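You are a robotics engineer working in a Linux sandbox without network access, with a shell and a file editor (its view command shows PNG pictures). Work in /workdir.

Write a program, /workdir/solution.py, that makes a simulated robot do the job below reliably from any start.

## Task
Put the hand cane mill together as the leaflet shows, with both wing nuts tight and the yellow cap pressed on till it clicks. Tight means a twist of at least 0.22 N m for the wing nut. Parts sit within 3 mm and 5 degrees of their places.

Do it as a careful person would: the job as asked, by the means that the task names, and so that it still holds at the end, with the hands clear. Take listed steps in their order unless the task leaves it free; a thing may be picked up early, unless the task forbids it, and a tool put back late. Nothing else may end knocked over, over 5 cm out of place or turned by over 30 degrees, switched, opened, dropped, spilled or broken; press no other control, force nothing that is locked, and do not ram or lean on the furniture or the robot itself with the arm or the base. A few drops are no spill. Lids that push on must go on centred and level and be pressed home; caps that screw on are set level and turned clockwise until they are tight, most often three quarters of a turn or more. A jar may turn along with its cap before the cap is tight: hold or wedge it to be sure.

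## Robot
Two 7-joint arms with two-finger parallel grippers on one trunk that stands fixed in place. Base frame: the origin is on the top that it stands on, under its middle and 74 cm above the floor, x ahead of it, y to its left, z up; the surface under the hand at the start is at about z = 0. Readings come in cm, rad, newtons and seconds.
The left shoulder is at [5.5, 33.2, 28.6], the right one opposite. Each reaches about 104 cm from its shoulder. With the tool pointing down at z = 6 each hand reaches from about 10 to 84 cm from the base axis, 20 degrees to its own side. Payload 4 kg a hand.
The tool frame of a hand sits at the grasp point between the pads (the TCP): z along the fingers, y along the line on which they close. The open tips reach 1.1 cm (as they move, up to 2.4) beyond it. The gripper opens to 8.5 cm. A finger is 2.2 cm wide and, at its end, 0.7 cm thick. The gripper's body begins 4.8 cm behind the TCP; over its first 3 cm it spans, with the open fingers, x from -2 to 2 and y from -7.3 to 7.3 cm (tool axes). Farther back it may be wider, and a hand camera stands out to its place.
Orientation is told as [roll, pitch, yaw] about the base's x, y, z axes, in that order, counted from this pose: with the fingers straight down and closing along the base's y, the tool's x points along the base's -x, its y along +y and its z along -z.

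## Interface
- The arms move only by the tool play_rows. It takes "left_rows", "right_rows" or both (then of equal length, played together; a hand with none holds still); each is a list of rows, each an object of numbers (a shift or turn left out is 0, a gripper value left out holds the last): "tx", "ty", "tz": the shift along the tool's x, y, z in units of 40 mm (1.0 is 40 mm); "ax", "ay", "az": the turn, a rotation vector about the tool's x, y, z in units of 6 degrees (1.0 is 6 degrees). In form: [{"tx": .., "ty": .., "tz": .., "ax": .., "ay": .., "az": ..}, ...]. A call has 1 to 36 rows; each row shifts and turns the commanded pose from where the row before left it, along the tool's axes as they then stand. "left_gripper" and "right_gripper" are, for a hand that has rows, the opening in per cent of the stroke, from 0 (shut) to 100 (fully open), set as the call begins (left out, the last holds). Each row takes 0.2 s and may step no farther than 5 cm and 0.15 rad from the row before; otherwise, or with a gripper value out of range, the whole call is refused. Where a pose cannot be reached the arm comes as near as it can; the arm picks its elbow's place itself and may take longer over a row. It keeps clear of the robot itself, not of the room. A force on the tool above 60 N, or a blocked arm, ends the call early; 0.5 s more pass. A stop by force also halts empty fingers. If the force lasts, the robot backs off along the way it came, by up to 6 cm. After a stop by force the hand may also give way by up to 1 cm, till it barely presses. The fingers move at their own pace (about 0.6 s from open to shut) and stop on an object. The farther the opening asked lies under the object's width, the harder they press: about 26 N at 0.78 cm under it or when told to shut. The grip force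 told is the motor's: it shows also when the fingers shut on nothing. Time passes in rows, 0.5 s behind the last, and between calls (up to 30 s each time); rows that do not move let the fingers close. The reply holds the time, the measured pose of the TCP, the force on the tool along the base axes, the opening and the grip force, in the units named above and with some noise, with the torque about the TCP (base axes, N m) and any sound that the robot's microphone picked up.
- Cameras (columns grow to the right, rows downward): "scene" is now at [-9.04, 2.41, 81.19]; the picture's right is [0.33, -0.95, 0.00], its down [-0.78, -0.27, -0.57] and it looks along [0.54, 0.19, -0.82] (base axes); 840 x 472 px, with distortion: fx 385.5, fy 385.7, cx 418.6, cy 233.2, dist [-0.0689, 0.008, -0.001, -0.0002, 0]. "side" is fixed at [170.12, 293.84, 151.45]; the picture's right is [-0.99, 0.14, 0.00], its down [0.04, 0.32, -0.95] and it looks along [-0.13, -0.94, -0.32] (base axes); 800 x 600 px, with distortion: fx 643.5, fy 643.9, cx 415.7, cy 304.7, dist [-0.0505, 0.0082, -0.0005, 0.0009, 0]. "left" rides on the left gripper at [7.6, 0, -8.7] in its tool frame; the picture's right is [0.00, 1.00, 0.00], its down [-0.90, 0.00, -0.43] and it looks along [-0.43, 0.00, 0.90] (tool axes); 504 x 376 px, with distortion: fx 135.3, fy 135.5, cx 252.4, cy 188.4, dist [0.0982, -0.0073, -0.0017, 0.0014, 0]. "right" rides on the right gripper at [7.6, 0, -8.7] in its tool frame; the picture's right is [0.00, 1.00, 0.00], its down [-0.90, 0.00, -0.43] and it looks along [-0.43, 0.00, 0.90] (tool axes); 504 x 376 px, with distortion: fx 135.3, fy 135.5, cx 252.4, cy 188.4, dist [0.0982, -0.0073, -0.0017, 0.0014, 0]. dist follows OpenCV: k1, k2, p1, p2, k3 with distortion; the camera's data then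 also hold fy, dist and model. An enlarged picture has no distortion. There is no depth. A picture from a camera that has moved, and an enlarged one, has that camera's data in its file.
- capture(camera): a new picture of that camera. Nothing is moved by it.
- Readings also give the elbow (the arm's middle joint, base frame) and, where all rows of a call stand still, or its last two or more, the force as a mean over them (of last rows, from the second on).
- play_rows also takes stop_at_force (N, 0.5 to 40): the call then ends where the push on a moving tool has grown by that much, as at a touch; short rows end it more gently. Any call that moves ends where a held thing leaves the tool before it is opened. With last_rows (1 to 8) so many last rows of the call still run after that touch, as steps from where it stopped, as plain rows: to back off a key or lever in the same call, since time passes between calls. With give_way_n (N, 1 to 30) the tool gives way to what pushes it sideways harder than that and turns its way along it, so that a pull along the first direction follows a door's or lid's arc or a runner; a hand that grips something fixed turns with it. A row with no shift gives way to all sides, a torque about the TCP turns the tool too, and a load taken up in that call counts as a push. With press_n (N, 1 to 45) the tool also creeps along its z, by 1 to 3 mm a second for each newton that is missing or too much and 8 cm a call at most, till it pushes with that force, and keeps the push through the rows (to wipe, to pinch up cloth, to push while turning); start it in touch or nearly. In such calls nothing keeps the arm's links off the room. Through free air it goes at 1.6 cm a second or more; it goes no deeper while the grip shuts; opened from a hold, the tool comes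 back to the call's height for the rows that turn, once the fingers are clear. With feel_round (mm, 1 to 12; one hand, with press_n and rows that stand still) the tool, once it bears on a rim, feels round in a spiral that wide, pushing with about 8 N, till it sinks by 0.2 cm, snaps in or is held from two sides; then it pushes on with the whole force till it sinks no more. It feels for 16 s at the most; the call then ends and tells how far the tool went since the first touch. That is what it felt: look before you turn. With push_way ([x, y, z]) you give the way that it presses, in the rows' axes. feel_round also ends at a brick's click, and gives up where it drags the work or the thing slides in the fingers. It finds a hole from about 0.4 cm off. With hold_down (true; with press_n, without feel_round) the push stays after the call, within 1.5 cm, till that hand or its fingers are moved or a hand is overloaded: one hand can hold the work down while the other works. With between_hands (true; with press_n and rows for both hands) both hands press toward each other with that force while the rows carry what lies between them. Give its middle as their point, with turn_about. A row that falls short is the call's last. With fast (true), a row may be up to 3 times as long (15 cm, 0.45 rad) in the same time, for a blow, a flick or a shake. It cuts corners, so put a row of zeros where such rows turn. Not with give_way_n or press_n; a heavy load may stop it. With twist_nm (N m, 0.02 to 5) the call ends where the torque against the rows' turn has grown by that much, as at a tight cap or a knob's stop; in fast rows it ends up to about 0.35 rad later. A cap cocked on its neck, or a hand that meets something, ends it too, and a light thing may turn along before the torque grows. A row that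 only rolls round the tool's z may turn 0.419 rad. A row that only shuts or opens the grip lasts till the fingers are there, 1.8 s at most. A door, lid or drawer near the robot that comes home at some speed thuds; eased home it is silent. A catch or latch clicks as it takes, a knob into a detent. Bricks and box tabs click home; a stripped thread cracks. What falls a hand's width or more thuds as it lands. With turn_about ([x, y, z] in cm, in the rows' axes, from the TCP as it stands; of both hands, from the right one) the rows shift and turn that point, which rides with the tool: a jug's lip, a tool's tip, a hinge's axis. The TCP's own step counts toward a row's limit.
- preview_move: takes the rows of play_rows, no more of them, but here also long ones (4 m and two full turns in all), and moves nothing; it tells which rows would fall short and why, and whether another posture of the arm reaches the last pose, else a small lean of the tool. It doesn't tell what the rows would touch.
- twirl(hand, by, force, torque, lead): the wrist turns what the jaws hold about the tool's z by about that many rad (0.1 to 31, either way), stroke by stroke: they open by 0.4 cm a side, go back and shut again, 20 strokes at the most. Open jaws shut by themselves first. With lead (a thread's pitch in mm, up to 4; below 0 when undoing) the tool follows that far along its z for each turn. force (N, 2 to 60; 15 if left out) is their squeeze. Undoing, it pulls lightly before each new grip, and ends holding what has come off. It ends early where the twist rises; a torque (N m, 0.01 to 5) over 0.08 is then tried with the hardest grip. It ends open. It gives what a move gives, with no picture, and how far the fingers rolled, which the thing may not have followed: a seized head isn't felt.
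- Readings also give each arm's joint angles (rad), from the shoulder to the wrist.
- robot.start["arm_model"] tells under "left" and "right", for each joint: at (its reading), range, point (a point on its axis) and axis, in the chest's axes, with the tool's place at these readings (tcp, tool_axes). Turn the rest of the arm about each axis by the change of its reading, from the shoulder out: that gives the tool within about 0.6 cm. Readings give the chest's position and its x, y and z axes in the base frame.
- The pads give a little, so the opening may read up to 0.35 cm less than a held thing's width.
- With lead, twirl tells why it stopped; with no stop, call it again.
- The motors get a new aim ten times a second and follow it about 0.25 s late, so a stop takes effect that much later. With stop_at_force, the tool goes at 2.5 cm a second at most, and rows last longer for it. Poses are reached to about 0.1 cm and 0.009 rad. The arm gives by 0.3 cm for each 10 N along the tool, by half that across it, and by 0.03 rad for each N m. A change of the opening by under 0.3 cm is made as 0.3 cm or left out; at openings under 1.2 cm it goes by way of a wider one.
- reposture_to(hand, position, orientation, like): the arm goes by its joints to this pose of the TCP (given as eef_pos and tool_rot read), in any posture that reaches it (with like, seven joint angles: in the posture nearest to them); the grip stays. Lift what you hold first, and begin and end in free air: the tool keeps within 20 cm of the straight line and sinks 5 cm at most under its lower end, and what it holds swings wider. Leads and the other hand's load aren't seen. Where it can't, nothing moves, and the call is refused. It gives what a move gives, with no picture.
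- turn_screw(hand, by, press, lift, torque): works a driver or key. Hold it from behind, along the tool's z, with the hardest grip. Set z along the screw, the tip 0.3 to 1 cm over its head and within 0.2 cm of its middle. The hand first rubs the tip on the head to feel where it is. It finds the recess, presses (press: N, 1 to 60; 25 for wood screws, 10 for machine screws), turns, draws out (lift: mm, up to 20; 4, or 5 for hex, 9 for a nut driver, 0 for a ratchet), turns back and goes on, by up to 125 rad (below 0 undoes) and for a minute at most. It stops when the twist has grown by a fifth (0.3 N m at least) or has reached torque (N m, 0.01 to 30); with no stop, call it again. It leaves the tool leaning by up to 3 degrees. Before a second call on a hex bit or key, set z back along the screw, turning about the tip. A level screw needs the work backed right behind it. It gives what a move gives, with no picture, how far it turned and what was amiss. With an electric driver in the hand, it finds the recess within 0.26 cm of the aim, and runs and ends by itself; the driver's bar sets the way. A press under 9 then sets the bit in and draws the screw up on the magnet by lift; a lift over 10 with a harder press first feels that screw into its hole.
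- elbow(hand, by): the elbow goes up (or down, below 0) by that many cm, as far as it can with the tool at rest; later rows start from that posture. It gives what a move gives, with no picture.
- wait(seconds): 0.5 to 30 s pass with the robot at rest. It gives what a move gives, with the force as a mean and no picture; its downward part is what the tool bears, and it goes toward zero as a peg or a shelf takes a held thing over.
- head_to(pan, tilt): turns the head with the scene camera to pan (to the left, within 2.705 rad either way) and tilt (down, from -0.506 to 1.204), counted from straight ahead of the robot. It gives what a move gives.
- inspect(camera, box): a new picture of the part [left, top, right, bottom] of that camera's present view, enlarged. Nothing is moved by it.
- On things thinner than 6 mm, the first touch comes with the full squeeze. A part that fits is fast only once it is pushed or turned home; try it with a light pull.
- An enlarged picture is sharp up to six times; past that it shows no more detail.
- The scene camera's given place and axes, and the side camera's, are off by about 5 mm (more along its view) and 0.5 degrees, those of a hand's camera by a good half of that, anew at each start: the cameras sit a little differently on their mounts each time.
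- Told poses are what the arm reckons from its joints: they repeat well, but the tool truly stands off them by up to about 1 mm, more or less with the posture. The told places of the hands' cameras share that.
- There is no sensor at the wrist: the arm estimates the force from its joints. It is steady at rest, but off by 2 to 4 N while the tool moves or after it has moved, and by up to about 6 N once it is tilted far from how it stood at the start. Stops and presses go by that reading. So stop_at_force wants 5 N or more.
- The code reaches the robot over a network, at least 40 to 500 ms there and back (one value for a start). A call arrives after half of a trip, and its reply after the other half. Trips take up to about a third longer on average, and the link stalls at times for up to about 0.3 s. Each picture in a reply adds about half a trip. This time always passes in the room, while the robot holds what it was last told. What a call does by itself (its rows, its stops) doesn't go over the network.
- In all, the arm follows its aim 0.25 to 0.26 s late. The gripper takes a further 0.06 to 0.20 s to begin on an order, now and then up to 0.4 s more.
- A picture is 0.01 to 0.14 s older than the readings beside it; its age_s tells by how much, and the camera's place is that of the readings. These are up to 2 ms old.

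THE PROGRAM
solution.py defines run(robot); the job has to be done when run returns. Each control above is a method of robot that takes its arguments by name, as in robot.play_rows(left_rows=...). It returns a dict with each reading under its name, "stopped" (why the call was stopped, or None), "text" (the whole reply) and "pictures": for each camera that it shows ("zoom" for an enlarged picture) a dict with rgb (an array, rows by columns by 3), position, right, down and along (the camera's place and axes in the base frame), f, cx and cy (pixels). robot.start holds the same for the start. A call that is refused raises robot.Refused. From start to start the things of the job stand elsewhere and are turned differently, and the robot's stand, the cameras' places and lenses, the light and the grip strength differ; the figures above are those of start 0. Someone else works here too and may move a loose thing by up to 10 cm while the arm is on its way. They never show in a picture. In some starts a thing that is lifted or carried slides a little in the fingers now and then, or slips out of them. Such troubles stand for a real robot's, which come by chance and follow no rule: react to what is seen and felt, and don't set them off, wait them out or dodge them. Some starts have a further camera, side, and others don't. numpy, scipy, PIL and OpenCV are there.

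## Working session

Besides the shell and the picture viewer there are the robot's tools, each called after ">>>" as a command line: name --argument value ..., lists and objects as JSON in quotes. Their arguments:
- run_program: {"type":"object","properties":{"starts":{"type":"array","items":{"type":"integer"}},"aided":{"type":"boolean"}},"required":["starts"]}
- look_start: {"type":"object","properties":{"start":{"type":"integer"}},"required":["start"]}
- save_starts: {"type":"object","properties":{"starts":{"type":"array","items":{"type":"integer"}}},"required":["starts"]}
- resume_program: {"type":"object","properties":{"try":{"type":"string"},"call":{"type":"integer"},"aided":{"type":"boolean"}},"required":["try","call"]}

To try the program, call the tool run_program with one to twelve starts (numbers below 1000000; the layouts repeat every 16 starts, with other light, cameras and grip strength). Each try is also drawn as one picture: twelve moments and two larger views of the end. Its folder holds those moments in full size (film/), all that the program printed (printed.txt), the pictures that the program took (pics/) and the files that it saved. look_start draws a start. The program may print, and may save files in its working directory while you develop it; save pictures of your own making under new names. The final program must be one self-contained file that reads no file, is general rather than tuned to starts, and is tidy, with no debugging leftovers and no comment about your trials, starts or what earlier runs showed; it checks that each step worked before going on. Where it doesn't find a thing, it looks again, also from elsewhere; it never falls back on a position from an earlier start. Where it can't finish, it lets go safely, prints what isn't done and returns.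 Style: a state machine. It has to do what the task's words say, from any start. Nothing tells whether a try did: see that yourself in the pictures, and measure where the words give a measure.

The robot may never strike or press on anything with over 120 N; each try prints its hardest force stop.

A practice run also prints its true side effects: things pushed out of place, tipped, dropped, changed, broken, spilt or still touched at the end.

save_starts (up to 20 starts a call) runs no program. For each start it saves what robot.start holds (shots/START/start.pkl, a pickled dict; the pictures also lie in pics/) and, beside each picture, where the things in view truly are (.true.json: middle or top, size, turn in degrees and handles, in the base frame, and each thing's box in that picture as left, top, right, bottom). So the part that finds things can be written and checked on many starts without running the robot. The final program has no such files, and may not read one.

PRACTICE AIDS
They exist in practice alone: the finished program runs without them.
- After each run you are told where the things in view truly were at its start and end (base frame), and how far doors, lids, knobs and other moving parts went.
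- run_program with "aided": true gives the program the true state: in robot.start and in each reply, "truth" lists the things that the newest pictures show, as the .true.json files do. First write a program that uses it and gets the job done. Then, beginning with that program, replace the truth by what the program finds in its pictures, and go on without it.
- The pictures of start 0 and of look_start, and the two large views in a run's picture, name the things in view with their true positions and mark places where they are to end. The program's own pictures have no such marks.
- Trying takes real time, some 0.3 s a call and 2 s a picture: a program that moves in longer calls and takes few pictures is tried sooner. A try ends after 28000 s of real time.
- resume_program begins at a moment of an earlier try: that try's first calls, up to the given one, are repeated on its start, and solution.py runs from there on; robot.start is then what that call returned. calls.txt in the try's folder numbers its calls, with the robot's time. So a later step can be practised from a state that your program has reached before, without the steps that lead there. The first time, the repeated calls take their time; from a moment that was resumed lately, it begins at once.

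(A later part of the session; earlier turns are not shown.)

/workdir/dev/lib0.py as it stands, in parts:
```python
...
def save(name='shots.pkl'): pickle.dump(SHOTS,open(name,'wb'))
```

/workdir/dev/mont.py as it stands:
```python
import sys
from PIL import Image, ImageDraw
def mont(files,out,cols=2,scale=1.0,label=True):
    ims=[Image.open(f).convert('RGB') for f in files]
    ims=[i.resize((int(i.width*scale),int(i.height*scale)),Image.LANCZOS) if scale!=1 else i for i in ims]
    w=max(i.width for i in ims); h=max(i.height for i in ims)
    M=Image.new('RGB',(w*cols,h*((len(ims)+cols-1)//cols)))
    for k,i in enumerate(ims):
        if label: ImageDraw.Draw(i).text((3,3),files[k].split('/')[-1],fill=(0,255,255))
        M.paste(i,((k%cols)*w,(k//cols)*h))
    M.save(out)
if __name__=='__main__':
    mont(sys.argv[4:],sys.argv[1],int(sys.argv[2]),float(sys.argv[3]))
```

>>> run_program --starts '[154,155,156,157,158,159]'

```text
start 154: the program ran to its end; ended at 1531 s after 627 calls; force stops 0; side effects: none; picture: runs/087_start154/film.png
truly, at the start (base frame, cm): flanged bush middle [53.6, -13.0, 1.3], turned 103.0 degrees; flanged bush middle [54.2, 23.8, 1.3], turned 172.0 degrees; flanged bush middle [47.5, -23.7, 1.3], turned 90.0 degrees; flanged bush middle [33.9, -26.7, 1.3], turned 131.0 degrees; flanged bush middle [58.5, -3.9, 1.3], turned -67.0 degrees; flanged bush middle [60.9, -16.2, 1.3], turned 54.0 degrees; short-shaft roller middle [46.1, -8.9, 7.7], turned -5.0 degrees; gear middle [48.3, 62.6, 1.2], turned -24.0 degrees; long-shaft roller middle [51.0, 1.8, 9.4], turned -8.0 degrees; gear middle [47.8, 44.2, 1.2], turned 76.0 degrees; short-shaft roller middle [50.7, 11.5, 7.7], turned 47.0 degrees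; gear middle [57.9, 40.8, 1.2], turned 49.0 degrees; bearing plate middle [22.1, 23.7, 0.7], turned -119.0 degrees; crank middle [31.6, 47.2, 3.9], turned -177.0 degrees; cane guide middle [61.1, 66.7, 4.5], turned -104.0 degrees; wing nut middle [43.3, 51.3, 0.7], turned 9.0 degrees
truly, at the end (base frame, cm): flanged bush middle [40.0, 19.5, 15.6], turned -157.0 degrees; flanged bush middle [40.1, 25.1, 15.6], turned 23.0 degrees; flanged bush middle [40.0, 19.6, 4.6], turned -22.0 degrees; flanged bush middle [40.0, 30.6, 4.6], turned 25.0 degrees; flanged bush middle [40.0, 25.0, 4.6], turned -48.0 degrees; flanged bush middle [40.0, 30.6, 15.6], turned -96.0 degrees; short-shaft roller middle [40.0, 30.6, 11.5], turned 123.0 degrees; gear middle [40.0, 19.5, 18.0], turned 174.0 degrees; long-shaft roller middle [40.0, 25.0, 13.2], turned 91.0 degrees; gear middle [40.0, 30.6, 18.0], turned 54.0 degrees; short-shaft roller middle [40.0, 19.5, 11.5], turned 121.0 degrees; gear middle [40.0, 25.1, 18.0], turned -85.0 degrees; bearing plate middle [40.0, 25.0, 14.9], turned 90.0 degrees; crank middle [39.9, 30.8, 22.8], turned 91.0 degrees; cane guide middle [44.6, 22.2, 7.7], turned 90.0 degrees; wing nut middle [40.0, 12.5, 16.8], turned -114.0 degrees
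The mill is put together.

start 155: the program ran to its end; ended at 1464 s after 664 calls; force stops 0; side effects: none; picture: runs/087_start155/film.png
truly, at the start (base frame, cm): flanged bush middle [40.8, -15.5, 1.3], turned -111.0 degrees; flanged bush middle [30.8, 32.7, 1.3], turned -104.0 degrees; flanged bush middle [36.4, -7.6, 1.3], turned 23.0 degrees; flanged bush middle [37.3, -21.1, 1.3], turned 5.0 degrees; flanged bush middle [40.1, 7.6, 1.3], turned -146.0 degrees; flanged bush middle [26.7, 7.7, 1.3], turned -75.0 degrees; short-shaft roller middle [25.2, -18.5, 2.6], turned 75.0 degrees; gear middle [37.0, 49.1, 1.2], turned 165.0 degrees; long-shaft roller middle [31.7, -7.9, 2.6], turned -126.0 degrees; gear middle [20.0, 63.7, 1.2], turned 154.0 degrees; short-shaft roller middle [6.7, 18.5, 7.7], turned -147.0 degrees; gear middle [24.5, 79.5, 1.2], turned 175.0 degrees; bearing plate middle [36.5, 25.0, 0.7], turned 90.0 degrees; crank middle [20.6, 46.6, 3.9], turned -68.0 degrees; cane guide middle [9.8, 65.7, 4.5], turned 159.0 degrees; wing nut middle [28.4, 45.9, 0.7], turned -78.0 degrees
truly, at the end (base frame, cm): flanged bush middle [20.1, 19.4, 4.6], turned -22.0 degrees; flanged bush middle [20.0, 30.5, 4.6], turned -107.0 degrees; flanged bush middle [20.1, 24.9, 15.5], turned -77.0 degrees; flanged bush middle [20.1, 24.9, 4.6], turned 19.0 degrees; flanged bush middle [20.0, 30.5, 15.6], turned 127.0 degrees; flanged bush middle [20.1, 19.4, 15.6], turned -45.0 degrees; short-shaft roller middle [20.0, 30.6, 11.5], turned -57.0 degrees; gear middle [20.0, 30.6, 18.0], turned 174.0 degrees; long-shaft roller middle [20.2, 24.9, 13.2], turned 150.0 degrees; gear middle [20.1, 19.4, 18.0], turned 66.0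 degrees; short-shaft roller middle [20.1, 19.4, 11.5], turned -105.0 degrees; gear middle [20.2, 24.9, 18.0], turned 35.0 degrees; bearing plate middle [20.1, 25.0, 14.9], turned 90.0 degrees; crank middle [20.2, 30.6, 22.9], turned 90.0 degrees; cane guide middle [24.5, 22.2, 7.7], turned 90.0 degrees; wing nut middle [20.0, 37.5, 16.8], turned 117.0 degrees
The mill is put together.

start 156: the program ran to its end; ended at 1607 s after 712 calls; force stops 0; side effects: none; picture: runs/087_start156/film.png
truly, at the start (base frame, cm): flanged bush middle [29.4, 20.6, 1.3], turned -41.0 degrees; flanged bush middle [20.0, 11.6, 1.3], turned -86.0 degrees; flanged bush middle [54.7, -13.3, 1.3], turned -122.0 degrees; flanged bush middle [59.0, 7.0, 1.3], turned -105.0 degrees; flanged bush middle [49.2, -4.0, 1.3], turned 31.0 degrees; flanged bush middle [33.4, -27.9, 1.3], turned 58.0 degrees; short-shaft roller middle [26.7, 12.9, 2.6], turned 176.0 degrees; gear middle [29.8, 31.2, 1.2], turned -32.0 degrees; long-shaft roller middle [47.5, 4.2, 9.4], turned 77.0 degrees; gear middle [33.3, 47.8, 1.2], turned 96.0 degrees; short-shaft roller middle [41.5, -9.2, 7.7], turned 120.0 degrees; gear middle [26.7, 67.0, 1.2], turned -91.0 degrees; bearing plate middle [57.2, 27.5, 0.7], turned 85.0 degrees; crank middle [55.5, 68.4, 3.9], turned -68.0 degrees; cane guide middle [41.5, 47.8, 4.5], turned -69.0 degrees; wing nut middle [41.9, 79.2, 0.7], turned 179.0 degrees
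truly, at the end (base frame, cm): flanged bush middle [40.1, 30.5, 15.6], turned 37.0 degrees; flanged bush middle [40.0, 19.5, 15.6], turned -147.0 degrees; flanged bush middle [40.1, 25.0, 4.6], turned -79.0 degrees; flanged bush middle [40.1, 30.5, 4.6], turned -177.0 degrees; flanged bush middle [40.1, 25.0, 15.6], turned -67.0 degrees; flanged bush middle [40.0, 19.5, 4.6], turned 85.0 degrees; short-shaft roller middle [40.1, 30.5, 11.5], turned -117.0 degrees; gear middle [40.1, 30.5, 18.0], turned -6.0 degrees; long-shaft roller middle [40.1, 25.0, 13.2], turned -149.0 degrees; gear middle [40.0, 19.4, 18.0], turned -66.0 degrees; short-shaft roller middle [40.0, 19.4, 11.5], turned -117.0 degrees; gear middle [40.2, 25.1, 18.0], turned -143.0 degrees; bearing plate middle [40.0, 24.9, 14.9], turned -90.0 degrees; crank middle [40.1, 30.8, 22.9], turned 91.0 degrees; cane guide middle [44.5, 22.2, 7.7], turned -90.0 degrees; wing nut middle [40.0, 12.5, 16.9], turned -50.0 degrees
Setback: the right arm was stopped in row 25 (right hand): the held thing left the tool; the commanded pose is now the measured one
Setback: the gear is not in the fingers
The mill is put together.

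start 157: the program ran to its end; ended at 1519 s after 676 calls; force stops 0; side effects: none; picture: runs/087_start157/film.png
truly, at the start (base frame, cm): flanged bush middle [54.8, 11.6, 1.3], turned 86.0 degrees; flanged bush middle [16.4, 5.5, 1.3], turned -89.0 degrees; flanged bush middle [27.1, 13.8, 1.3], turned 49.0 degrees; flanged bush middle [46.3, -13.3, 1.3], turned -74.0 degrees; flanged bush middle [54.6, -1.9, 1.3], turned -173.0 degrees; flanged bush middle [55.2, -16.4, 1.3], turned 154.0 degrees; short-shaft roller middle [23.5, -33.1, 7.7], turned -30.0 degrees; gear middle [46.8, 66.5, 1.2], turned -164.0 degrees; long-shaft roller middle [51.3, -30.3, 9.4], turned 179.0 degrees; gear middle [18.6, 16.6, 1.2], turned -31.0 degrees; short-shaft roller middle [38.9, -5.4, 2.6], turned -86.0 degrees; gear middle [54.3, 53.7, 1.2], turned 139.0 degrees; bearing plate middle [46.9, 15.0, 0.7], turned 89.0 degrees; crank middle [34.4, 46.4, 3.9], turned -174.0 degrees; cane guide middle [34.8, 61.2, 4.5], turned -53.0 degrees; wing nut middle [34.6, 54.1, 0.7], turned -132.0 degrees
truly, at the end (base frame, cm): flanged bush middle [35.0, 14.6, 4.6], turned 160.0 degrees; flanged bush middle [35.0, 25.6, 4.6], turned -89.0 degrees; flanged bush middle [35.0, 20.0, 4.6], turned 165.0 degrees; flanged bush middle [35.0, 25.6, 15.6], turned 24.0 degrees; flanged bush middle [35.0, 14.6, 15.6], turned -94.0 degrees; flanged bush middle [35.0, 20.1, 15.6], turned -130.0 degrees; short-shaft roller middle [34.9, 14.6, 11.5], turned -117.0 degrees; gear middle [35.0, 20.1, 18.0], turned 158.0 degrees; long-shaft roller middle [35.0, 20.0, 13.2], turned -90.0 degrees; gear middle [34.9, 14.6, 18.0], turned -126.0 degrees; short-shaft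 roller middle [35.0, 25.6, 11.5], turned 0.0 degrees; gear middle [35.0, 25.6, 18.0], turned -54.0 degrees; bearing plate middle [35.0, 20.1, 14.9], turned 90.0 degrees; crank middle [35.1, 25.7, 22.9], turned 90.0 degrees; cane guide middle [39.5, 17.3, 7.7], turned 90.0 degrees; wing nut middle [35.0, 7.5, 16.8], turned -112.0 degrees
Setback: the left arm was stopped in row 4 (left hand): the held thing left the tool; the commanded pose is now the measured one
Setback: the wing nut has turned in the fingers
Setback: the wing nut lies another way
Setback: the wing nut has turned in the fingers
Setback: the wing nut does not lift freely
Setback: the wing nut has turned in the fingers
The mill is put together.

start 158: the program ran to its end; ended at 1984 s after 730 calls; force stops 0; side effects: none; picture: runs/087_start158/film.png
truly, at the start (base frame, cm): flanged bush middle [44.1, -10.8, 1.3], turned -37.0 degrees; flanged bush middle [20.7, -23.4, 1.3], turned 9.0 degrees; flanged bush middle [8.4, 17.5, 1.3], turned 164.0 degrees; flanged bush middle [41.4, 31.6, 1.3], turned -88.0 degrees; flanged bush middle [34.5, -2.7, 1.3], turned 61.0 degrees; flanged bush middle [18.8, 16.3, 1.3], turned -159.0 degrees; short-shaft roller middle [48.1, -2.7, 7.7], turned 19.0 degrees; gear middle [18.9, 26.9, 1.2], turned -131.0 degrees; long-shaft roller middle [36.4, -11.2, 9.4], turned 49.0 degrees; gear middle [39.3, 53.0, 1.2], turned 178.0 degrees; short-shaft roller middle [36.3, -25.3, 7.7], turned -43.0 degrees; gear middle [25.7, 58.9, 1.2], turned 77.0 degrees; bearing plate middle [50.3, 21.2, 0.7], turned 87.0 degrees; crank middle [42.6, 72.0, 3.9], turned -165.0 degrees; cane guide middle [41.5, 40.2, 4.5], turned -7.0 degrees;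 wing nut middle [44.9, 53.9, 0.7], turned -79.0 degrees
truly, at the end (base frame, cm): flanged bush middle [30.0, 25.0, 15.6], turned -155.0 degrees; flanged bush middle [30.0, 19.5, 15.6], turned 82.0 degrees; flanged bush middle [30.0, 30.5, 4.6], turned -83.0 degrees; flanged bush middle [30.0, 25.0, 4.6], turned -90.0 degrees; flanged bush middle [30.0, 19.5, 4.6], turned -129.0 degrees; short-shaft roller middle [30.0, 19.5, 11.5], turned 14.0 degrees; gear middle [30.0, 30.5, 18.0], turned 126.0 degrees; long-shaft roller middle [30.0, 25.0, 13.2], turned 90.0 degrees; gear middle [30.0, 25.0, 18.0], turned 36.0 degrees; short-shaft roller middle [30.0, 30.5, 11.5], turned 15.0 degrees; gear middle [30.0, 19.5, 18.0], turned -114.0 degrees; bearing plate middle [30.0, 25.0, 14.9], turned 90.0 degrees; crank middle [30.0, 30.7, 22.9], turned 90.0 degrees; cane guide middle [34.5, 22.3, 7.7], turned -90.0 degrees; wing nut middle [30.0, 37.5, 16.8], turned -119.0 degrees; wing nut middle [30.0, 12.5, 16.8], turned 32.0 degrees
Setback: the left arm was stopped in row 8 (left hand): the held thing left the tool; the commanded pose is now the measured one
Setback: the right arm was stopped in row 9 (right hand): the held thing left the tool; the commanded pose is now the measured one
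Setback: the left arm was stopped in row 10 (left hand): the held thing left the tool; the commanded pose is now the measured one
Setback: the left arm was stopped in row 7 (left hand): the held thing left the tool; the commanded pose is now the measured one
Setback: the left arm was stopped in row 16 (left hand): the held thing left the tool; the commanded pose is now the measured one
Setback: the cap is not where it was
The mill is put together.

start 159: the program ran to its end; ended at 1497 s after 665 calls; force stops 0; side effects: none; picture: runs/087_start159/film.png
truly, at the start (base frame, cm): flanged bush middle [48.2, -14.5, 1.3], turned 11.0 degrees; flanged bush middle [21.1, 18.5, 1.3], turned -120.0 degrees; flanged bush middle [51.7, -2.4, 1.3], turned -50.0 degrees; flanged bush middle [39.7, -23.3, 1.3], turned 46.0 degrees; flanged bush middle [37.1, 6.6, 1.3], turned -61.0 degrees; flanged bush middle [41.8, 15.0, 1.3], turned -85.0 degrees; short-shaft roller middle [40.3, -10.8, 7.7], turned 62.0 degrees; gear middle [43.5, 55.7, 1.2], turned -152.0 degrees; long-shaft roller middle [12.0, -23.4, 9.4], turned 66.0 degrees; gear middle [18.0, 35.2, 1.2], turned -135.0 degrees; short-shaft roller middle [12.2, 23.8, 7.7], turned -105.0 degrees; gear middle [17.7, 52.6, 1.2], turned 129.0 degrees; bearing plate middle [48.8, 26.7, 0.7], turned 91.0 degrees; crank middle [22.3, 68.1, 3.9], turned 105.0 degrees; cane guide middle [43.1, 72.2, 4.5], turned -156.0 degrees; wing nut middle [33.8, 66.8, 0.7], turned 43.0 degrees
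truly, at the end (base frame, cm): flanged bush middle [30.0, 30.5, 4.6], turned 22.0 degrees; flanged bush middle [30.0, 30.5, 15.6], turned 7.0 degrees; flanged bush middle [30.0, 25.0, 4.6], turned -4.0 degrees; flanged bush middle [30.1, 19.5, 15.6], turned -8.0 degrees; flanged bush middle [30.0, 19.5, 4.6], turned -130.0 degrees; short-shaft roller middle [30.1, 19.5, 11.5], turned 74.0 degrees; gear middle [30.0, 25.1, 18.0], turned 98.0 degrees; long-shaft roller middle [30.0, 25.0, 13.2], turned 31.0 degrees; gear middle [30.0, 30.4, 18.0], turned -90.0 degrees; short-shaft roller middle [30.0, 30.5, 11.5], turned 30.0 degrees; gear middle [30.1, 19.5, 18.0], turned -54.0 degrees; bearing plate middle [30.0, 25.0, 14.9], turned 90.0 degrees; crank middle [29.8, 30.8, 22.9], turned 91.0 degrees; cane guide middle [34.5, 22.2, 7.7], turned 90.0 degrees; wing nut middle [30.0, 12.5, 16.8], turned 62.0 degrees; wing nut middle [30.0, 37.5, 16.9], turned 97.0 degrees
Setback: the plate has moved
Setback: the gear is not in the fingers
The mill is put together.
```

```bash
cd /workdir; cat dev/last.sh; bash dev/last.sh runs/087_*; ls runs/087_start154/film; python3 - <<'EOF'
from PIL import Image
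import glob
ims=[]
for d in sorted(glob.glob('/workdir/runs/087_*')):
    im=Image.open(d+'/film.png').convert('RGB'); ims.append(im.crop((120,660,520,920)).resize((640,416),Image.LANCZOS))
M=Image.new('RGB',(1920,832))
for k,i in enumerate(ims): M.paste(i,((k%3)*640,(k//3)*416))
M.save('/tmp/m.png')
EOF
```

```text
#!/bin/bash
# last.sh RUN...: the last hand-camera picture of each try
F=""; for d in "$@"; do f=$(ls $d/pics/*_zoom.png | awk -F/ '{split($NF,a,"_"); print a[1]+0, $0}' | sort -n | tail -1 | cut -d' ' -f2); n=/tmp/last_$(basename $d).png; cp $f $n; F="$F $n"; done
python3 /workdir/dev/mont.py /tmp/last.png 3 0.8 $F
00_0s.png
01_37s.png
02_76s.png
03_183s.png
04_264s.png
05_376s.png
06_520s.png
07_722s.png
08_939s.png
09_1169s.png
10_1371s.png
11_1531s.png
```

View /tmp/last.png

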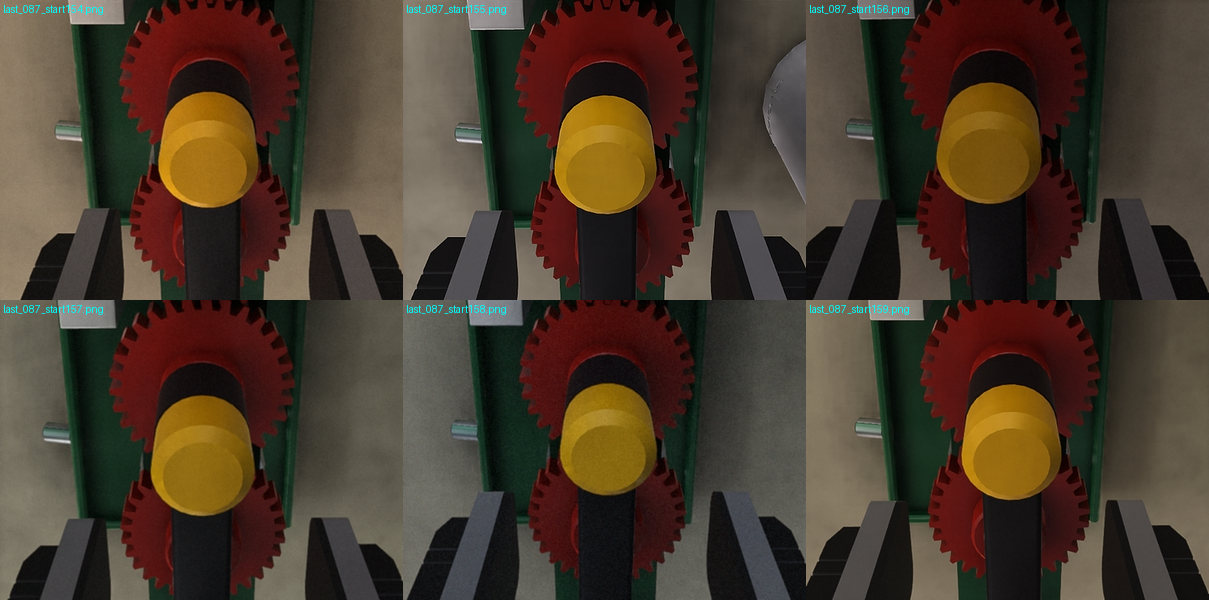

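View /tmp/m.png

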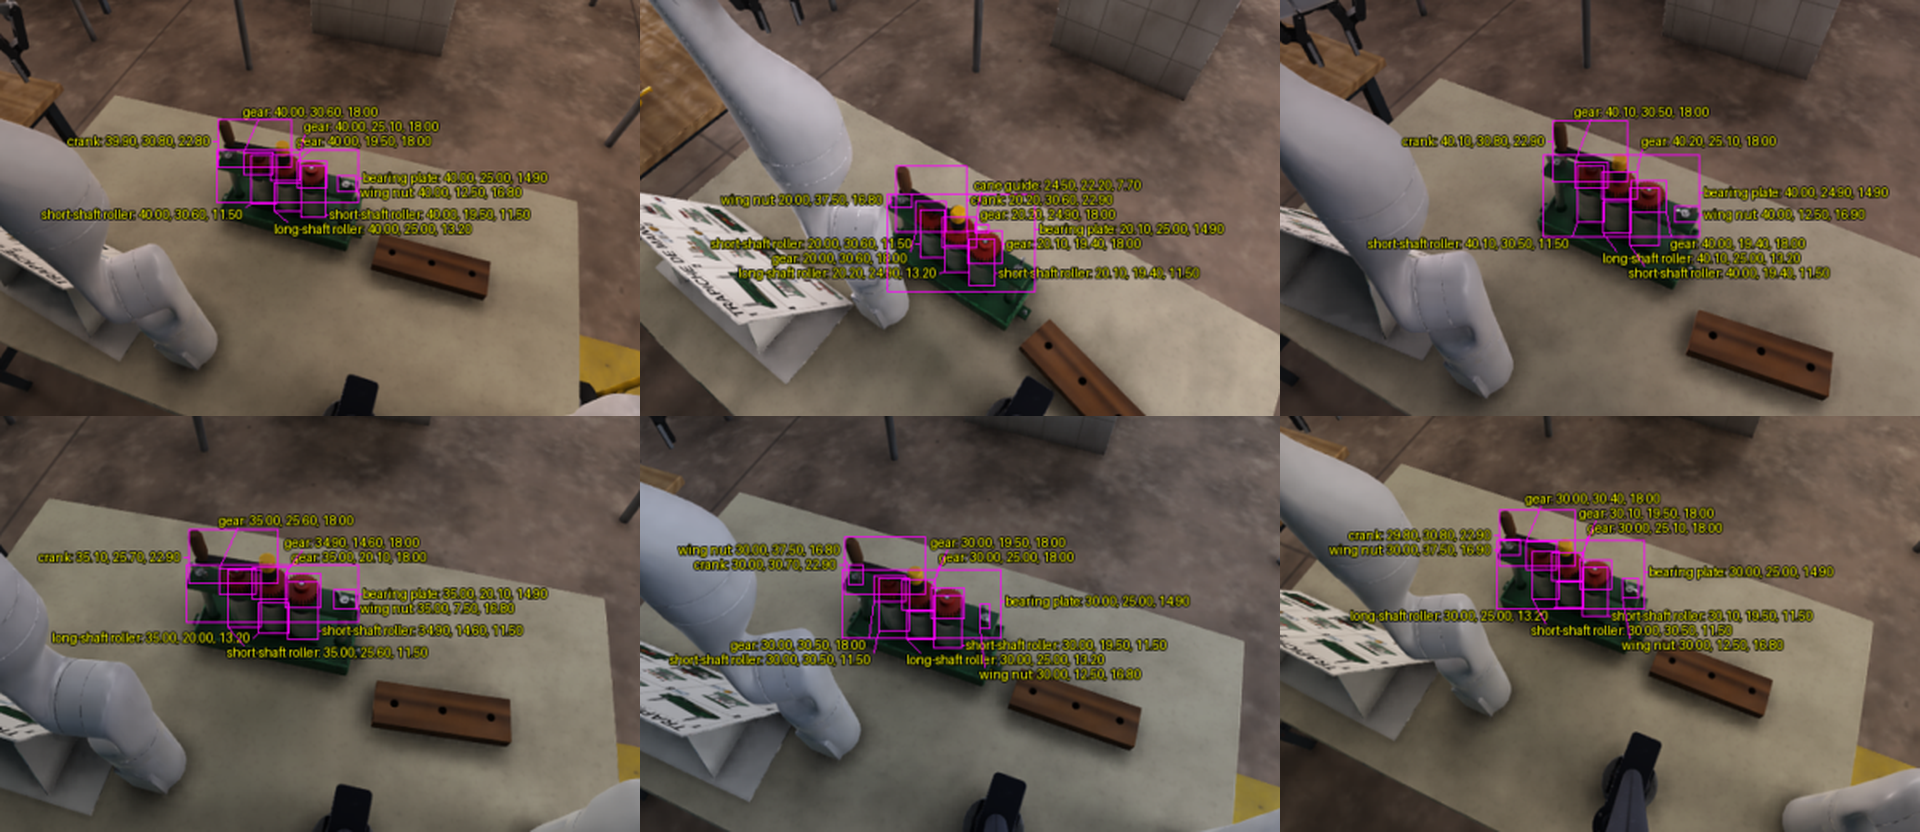

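>>> run_program --starts '[161,162,163,164,165,166]'

```text
start 161: the program ran to its end; ended at 1582 s after 694 calls; force stops 0; side effects: none; picture: runs/088_start161/film.png
truly, at the start (base frame, cm): flanged bush middle [23.2, -32.1, 1.3], turned -171.0 degrees; flanged bush middle [33.4, -20.5, 1.3], turned 101.0 degrees; flanged bush middle [29.2, -5.2, 1.3], turned -36.0 degrees; flanged bush middle [13.3, -23.3, 1.3], turned 6.0 degrees; flanged bush middle [15.9, 5.4, 1.3], turned 118.0 degrees; flanged bush middle [23.4, -27.9, 1.3], turned -86.0 degrees; short-shaft roller middle [17.0, 18.7, 7.7], turned 111.0 degrees; gear middle [54.7, 4.4, 1.2], turned -128.0 degrees; long-shaft roller middle [44.9, -6.2, 9.4], turned -173.0 degrees; gear middle [70.0, 17.2, 1.2], turned 131.0 degrees; short-shaft roller middle [25.9, -18.1, 2.6], turned -126.0 degrees; gear middle [57.2, 49.9, 1.2], turned 84.0 degrees; bearing plate middle [40.1, 24.6, 0.7], turned -139.0 degrees; crank middle [64.1, 43.6, 3.9], turned -112.0 degrees; cane guide middle [54.9, 37.5, 4.5], turned 140.0 degrees; wing nut middle [87.6, 33.4, 0.7], turned 39.0 degrees
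truly, at the end (base frame, cm): flanged bush middle [35.0, 6.7, 4.6], turned 129.0 degrees; flanged bush middle [38.8, 10.7, 15.6], turned 22.0 degrees; flanged bush middle [42.8, 14.6, 4.6], turned -37.0 degrees; flanged bush middle [35.0, 6.7, 15.6], turned -142.0 degrees; flanged bush middle [38.8, 10.6, 4.6], turned 61.0 degrees; flanged bush middle [42.7, 14.5, 15.6], turned -157.0 degrees; short-shaft roller middle [35.1, 6.7, 11.5], turned 30.0 degrees; gear middle [35.1, 6.7, 18.0], turned -159.0 degrees; long-shaft roller middle [38.8, 10.7, 13.2], turned -73.0 degrees; gear middle [38.9, 10.8, 18.0], turned 170.0 degrees; short-shaft roller middle [42.8, 14.6, 11.5], turned 18.0 degrees; gear middle [42.8, 14.6, 18.0], turned 129.0 degrees; bearing plate middle [38.9, 10.6, 14.9], turned 45.0 degrees; crank middle [42.7, 15.0, 22.8], turned 47.0 degrees; cane guide middle [40.2, 5.5, 7.7], turned -134.0 degrees; wing nut middle [47.7, 19.4, 16.8], turned 50.0 degrees
Setback: the bush is not where it was
Setback: the bush is not where it was
Setback: the bush lies another way
The mill is put together.

start 162: the program ran to its end; ended at 535 s after 219 calls; force stops 0; side effects: none; picture: runs/088_start162/film.png
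truly, at the start (base frame, cm): flanged bush middle [43.4, 4.9, 1.3], turned -1.0 degrees; flanged bush middle [59.6, -23.6, 1.3], turned 90.0 degrees; flanged bush middle [47.0, -13.2, 1.3], turned -23.0 degrees; flanged bush middle [31.0, 23.9, 1.3], turned 165.0 degrees; flanged bush middle [49.9, 6.8, 1.3], turned -32.0 degrees; flanged bush middle [36.5, -25.5, 1.3], turned 127.0 degrees; short-shaft roller middle [20.2, 5.2, 7.7], turned 170.0 degrees; gear middle [32.9, 46.6, 1.2], turned 70.0 degrees; long-shaft roller middle [51.7, -21.8, 9.4], turned -81.0 degrees; gear middle [42.2, 49.8, 1.2], turned -49.0 degrees; short-shaft roller middle [54.9, -12.8, 7.7], turned 96.0 degrees; gear middle [56.5, 32.4, 1.2], turned -57.0 degrees; bearing plate middle [57.1, 9.1, 0.7], turned -94.0 degrees; crank middle [56.1, 61.8, 3.9], turned 30.0 degrees; cane guide middle [22.1, 25.1, 4.5], turned 47.0 degrees; wing nut middle [50.0, 53.2, 0.7], turned 113.0 degrees
truly, at the end (base frame, cm): flanged bush middle [40.1, 30.6, 4.6], turned 67.0 degrees; flanged bush middle [59.6, -23.6, 1.3], turned 90.0 degrees; flanged bush middle [47.0, -13.2, 1.3], turned -23.0 degrees; flanged bush middle [25.6, 33.8, 1.3], turned 100.0 degrees; flanged bush middle [40.0, 25.0, 4.6], turned -46.0 degrees; flanged bush middle [40.1, 19.5, 4.6], turned 112.0 degrees; short-shaft roller middle [12.3, 28.2, 2.6], turned 157.0 degrees; gear middle [32.9, 46.6, 1.2], turned 70.0 degrees; long-shaft roller middle [40.1, 25.1, 13.2], turned -135.0 degrees; gear middle [42.2, 49.8, 1.2], turned -49.0 degrees; short-shaft roller middle [40.1, 19.5, 11.5], turned 135.0 degrees; gear middle [56.5, 32.4, 1.2], turned -57.0 degrees; bearing plate middle [57.1, 9.1, 0.7], turned -94.0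 degrees; crank middle [56.1, 61.8, 3.9], turned 30.0 degrees; cane guide middle [44.5, 22.3, 7.7], turned -90.0 degrees; wing nut middle [50.0, 53.2, 0.7], turned 113.0 degrees
Setback: the left arm was stopped in row 11 (left hand): the held thing left the tool; the commanded pose is now the measured one
Setback: the short roller cannot be taken as it seems to lie
Setback: the short roller cannot be taken as it seems to lie
Setback: the short roller cannot be taken as it seems to lie
Setback: the short roller cannot be taken as it seems to lie
Not fitted: short roller, plate, bush, bush, bush, wing nut, wing nut, gear, gear, gear, crank, cap

start 163: the program ran to its end; ended at 1654 s after 628 calls; force stops 0; side effects: none; picture: runs/088_start163/film.png
truly, at the start (base frame, cm): flanged bush middle [48.0, 12.2, 1.3], turned -68.0 degrees; flanged bush middle [41.2, 7.6, 1.3], turned 126.0 degrees; flanged bush middle [46.1, -23.0, 1.3], turned -33.0 degrees; flanged bush middle [16.3, 1.9, 1.3], turned -48.0 degrees; flanged bush middle [50.1, -15.8, 1.3], turned -103.0 degrees; flanged bush middle [15.5, -26.1, 1.3], turned -96.0 degrees; short-shaft roller middle [35.8, -9.9, 7.7], turned -76.0 degrees; gear middle [41.4, 54.7, 1.2], turned -180.0 degrees; long-shaft roller middle [16.2, 18.1, 9.4], turned 100.0 degrees; gear middle [32.8, 65.2, 1.2], turned -100.0 degrees; short-shaft roller middle [46.8, -6.9, 7.7], turned -102.0 degrees; gear middle [16.1, 27.6, 1.2], turned -172.0 degrees; bearing plate middle [42.6, 35.2, 0.7], turned 88.0 degrees; crank middle [18.9, 40.0, 3.9], turned -67.0 degrees; cane guide middle [30.8, 57.7, 4.5], turned -1.0 degrees; wing nut middle [21.7, 71.1, 0.7], turned 38.0 degrees
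truly, at the end (base frame, cm): flanged bush middle [30.0, 19.5, 4.6], turned 68.0 degrees; flanged bush middle [30.1, 24.9, 4.6], turned 109.0 degrees; flanged bush middle [30.0, 19.5, 15.6], turned -33.0 degrees; flanged bush middle [30.0, 30.5, 4.6], turned -113.0 degrees; flanged bush middle [29.9, 25.0, 15.6], turned 113.0 degrees; flanged bush middle [30.0, 30.5, 15.6], turned -67.0 degrees; short-shaft roller middle [30.0, 19.5, 11.5], turned -45.0 degrees; gear middle [29.9, 25.1, 18.0], turned 90.0 degrees; long-shaft roller middle [30.0, 25.0, 13.2], turned 150.0 degrees; gear middle [30.0, 19.5, 18.0], turned 66.0 degrees; short-shaft roller middle [30.0, 30.5, 11.5], turned -90.0 degrees; gear middle [30.0, 30.4, 18.0], turned -30.0 degrees; bearing plate middle [30.0, 25.0, 14.9], turned -90.0 degrees; crank middle [29.9, 30.8, 22.8], turned 90.0 degrees; cane guide middle [34.6, 22.3, 7.7], turned -90.0 degrees; wing nut middle [30.0, 12.5, 16.8], turned 64.0 degrees
The mill is put together.

start 164: the program ran to its end; ended at 1424 s after 614 calls; force stops 0; side effects: none; picture: runs/088_start164/film.png
truly, at the start (base frame, cm): flanged bush middle [60.8, -3.6, 1.3], turned 84.0 degrees; flanged bush middle [31.2, 11.9, 1.3], turned 48.0 degrees; flanged bush middle [46.4, -20.6, 1.3], turned 160.0 degrees; flanged bush middle [47.3, -7.0, 1.3], turned -171.0 degrees; flanged bush middle [53.6, -4.0, 1.3], turned -99.0 degrees; flanged bush middle [58.6, -11.1, 1.3], turned -158.0 degrees; short-shaft roller middle [37.4, -23.2, 2.6], turned 72.0 degrees; gear middle [24.9, 39.1, 1.2], turned -91.0 degrees; long-shaft roller middle [38.2, 7.3, 9.4], turned 168.0 degrees; gear middle [42.3, 67.4, 1.2], turned 88.0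 degrees; short-shaft roller middle [53.8, 4.6, 7.7], turned -151.0 degrees; gear middle [29.4, 53.5, 1.2], turned 156.0 degrees; bearing plate middle [57.7, 30.3, 0.7], turned 88.0 degrees; crank middle [26.4, 69.6, 3.9], turned 53.0 degrees; cane guide middle [51.1, 64.9, 4.5], turned 104.0 degrees; wing nut middle [41.0, 56.0, 0.7], turned -173.0 degrees
truly, at the end (base frame, cm): flanged bush middle [40.1, 19.5, 15.6], turned 159.0 degrees; flanged bush middle [40.1, 30.5, 15.6], turned -127.0 degrees; flanged bush middle [40.0, 30.5, 4.6], turned 42.0 degrees; flanged bush middle [40.1, 19.5, 4.6], turned 12.0 degrees; flanged bush middle [40.1, 25.0, 15.6], turned -103.0 degrees; short-shaft roller middle [40.1, 30.5, 11.5], turned -121.0 degrees; gear middle [40.1, 30.5, 18.0], turned -66.0 degrees; long-shaft roller middle [40.1, 25.0, 13.2], turned -150.0 degrees; gear middle [40.1, 25.0, 18.0], turned -85.0 degrees; short-shaft roller middle [40.1, 19.6, 11.5], turned -45.0 degrees; gear middle [40.1, 19.6, 18.0], turned 6.0 degrees; bearing plate middle [40.1, 25.1, 14.9], turned -90.0 degrees; crank middle [40.1, 30.7, 22.9], turned 90.0 degrees; cane guide middle [44.5, 22.2, 7.7], turned -90.0 degrees; wing nut middle [40.0, 12.5, 16.8], turned -117.0 degrees; wing nut middle [40.0, 37.5, 16.8], turned -85.0 degrees
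Setback: the wing nut has turned in the fingers
Setback: the wing nut lies another way
The mill is put together.

start 165: the program ran to its end; ended at 1496 s after 655 calls; force stops 0; side effects: none; picture: runs/088_start165/film.png
truly, at the start (base frame, cm): flanged bush middle [61.4, -5.0, 1.3], turned 93.0 degrees; flanged bush middle [31.0, 21.1, 1.3], turned -146.0 degrees; flanged bush middle [62.8, 28.7, 1.3], turned -120.0 degrees; flanged bush middle [48.5, 5.2, 1.3], turned -77.0 degrees; flanged bush middle [50.4, 22.5, 1.3], turned 51.0 degrees; flanged bush middle [57.7, 5.4, 1.3], turned -141.0 degrees; short-shaft roller middle [45.5, -29.6, 2.6], turned 7.0 degrees; gear middle [43.7, 45.3, 1.2], turned 43.0 degrees; long-shaft roller middle [25.2, 7.4, 9.4], turned 86.0 degrees; gear middle [31.8, 34.8, 1.2], turned -89.0 degrees; short-shaft roller middle [54.5, -10.1, 7.7], turned -21.0 degrees; gear middle [53.9, 74.1, 1.2], turned -67.0 degrees; bearing plate middle [56.5, 25.0, 0.7], turned 90.0 degrees; crank middle [36.8, 65.0, 3.9], turned 111.0 degrees; cane guide middle [47.2, 56.0, 4.5], turned -154.0 degrees; wing nut middle [32.9, 76.9, 0.7], turned -106.0 degrees
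truly, at the end (base frame, cm): flanged bush middle [40.0, 30.5, 4.6], turned -14.0 degrees; flanged bush middle [39.9, 30.5, 15.6], turned -68.0 degrees; flanged bush middle [40.0, 25.0, 15.6], turned -89.0 degrees; flanged bush middle [40.0, 25.0, 4.6], turned -43.0 degrees; flanged bush middle [40.0, 19.5, 15.6], turned 22.0 degrees; flanged bush middle [40.0, 19.5, 4.6], turned -96.0 degrees; short-shaft roller middle [40.0, 30.5, 11.5], turned 180.0 degrees; gear middle [40.0, 19.5, 18.0], turned -114.0 degrees; long-shaft roller middle [39.9, 25.0, 13.2], turned -149.0 degrees; gear middle [39.9, 30.5, 18.0], turned 54.0 degrees; short-shaft roller middle [40.0, 19.5, 11.5], turned 14.0 degrees; gear middle [39.9, 25.0, 18.0], turned 159.0 degrees; bearing plate middle [39.9, 25.1, 14.9], turned -90.0 degrees; crank middle [39.9, 30.7, 22.9], turned 91.0 degrees; cane guide middle [44.5, 22.3, 7.7], turned -90.0 degrees; wing nut middle [40.0, 37.5, 16.8], turned -88.0 degrees
Setback: the bush is not where it was
Setback: the right arm has no clear way
The mill is put together.

start 166: the program ran to its end; ended at 1409 s after 713 calls; force stops 0; side effects: trapiche bush5 on the floor; picture: runs/088_start166/film.png
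truly, at the start (base frame, cm): flanged bush middle [26.7, 2.0, 1.3], turned -22.0 degrees; flanged bush middle [10.1, 14.0, 1.3], turned -170.0 degrees; flanged bush middle [31.7, -7.2, 1.3], turned -145.0 degrees; flanged bush middle [31.5, -15.6, 1.3], turned 44.0 degrees; flanged bush middle [40.1, -4.6, 1.3], turned -161.0 degrees; flanged bush middle [25.2, -11.1, 1.3], turned -140.0 degrees; short-shaft roller middle [5.9, -19.9, 7.7], turned -90.0 degrees; gear middle [27.6, 44.9, 1.2], turned -73.0 degrees; long-shaft roller middle [34.4, 3.3, 9.4], turned -119.0 degrees; gear middle [41.1, 52.2, 1.2], turned -157.0 degrees; short-shaft roller middle [22.1, -26.2, 7.7], turned -106.0 degrees; gear middle [16.0, 48.9, 1.2], turned -100.0 degrees; bearing plate middle [33.8, 23.0, 0.7], turned 91.0 degrees; crank middle [9.7, 57.2, 3.9], turned 180.0 degrees; cane guide middle [17.1, 75.9, 4.5], turned 58.0 degrees; wing nut middle [30.6, 79.4, 0.7], turned 5.0 degrees
truly, at the end (base frame, cm): flanged bush middle [20.0, 19.5, 15.6], turned -66.0 degrees; flanged bush middle [20.0, 25.0, 4.6], turned -154.0 degrees; flanged bush middle [20.0, 25.1, 15.6], turned 112.0 degrees; flanged bush middle [334.0, -80.0, -72.7], turned 61.0 degrees; short-shaft roller middle [20.1, 30.5, 11.5], turned -107.0 degrees; gear middle [27.6, 44.9, 1.2], turned -73.0 degrees; long-shaft roller middle [20.0, 25.0, 13.2], turned -180.0 degrees; gear middle [41.1, 52.2, 1.2], turned -157.0 degrees; short-shaft roller middle [20.0, 19.5, 11.5], turned 148.0 degrees; gear middle [16.0, 48.9, 1.2], turned -100.0 degrees; bearing plate middle [20.0, 25.0, 14.9], turned 90.0 degrees; crank middle [9.7, 57.2, 3.9], turned 180.0 degrees; cane guide middle [24.5, 22.2, 7.7],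 turned -90.0 degrees; wing nut middle [30.6, 79.4, 0.7], turned 5.0 degrees; wing nut middle [32.4, 55.9, 0.7], turned 124.0 degrees; shaft cap middle [32.9, 70.6, 1.1], turned 105.0 degrees
Setback: the right arm was stopped in row 6 (right hand): the held thing left the tool; the commanded pose is now the measured one
Setback: no bush is to be seen
Setback: no bush is to be seen
Setback: no bush is to be seen
Setback: no bush is to be seen
Not fitted: bush, wing nut, wing nut, gear, gear, gear, crank, cap
```

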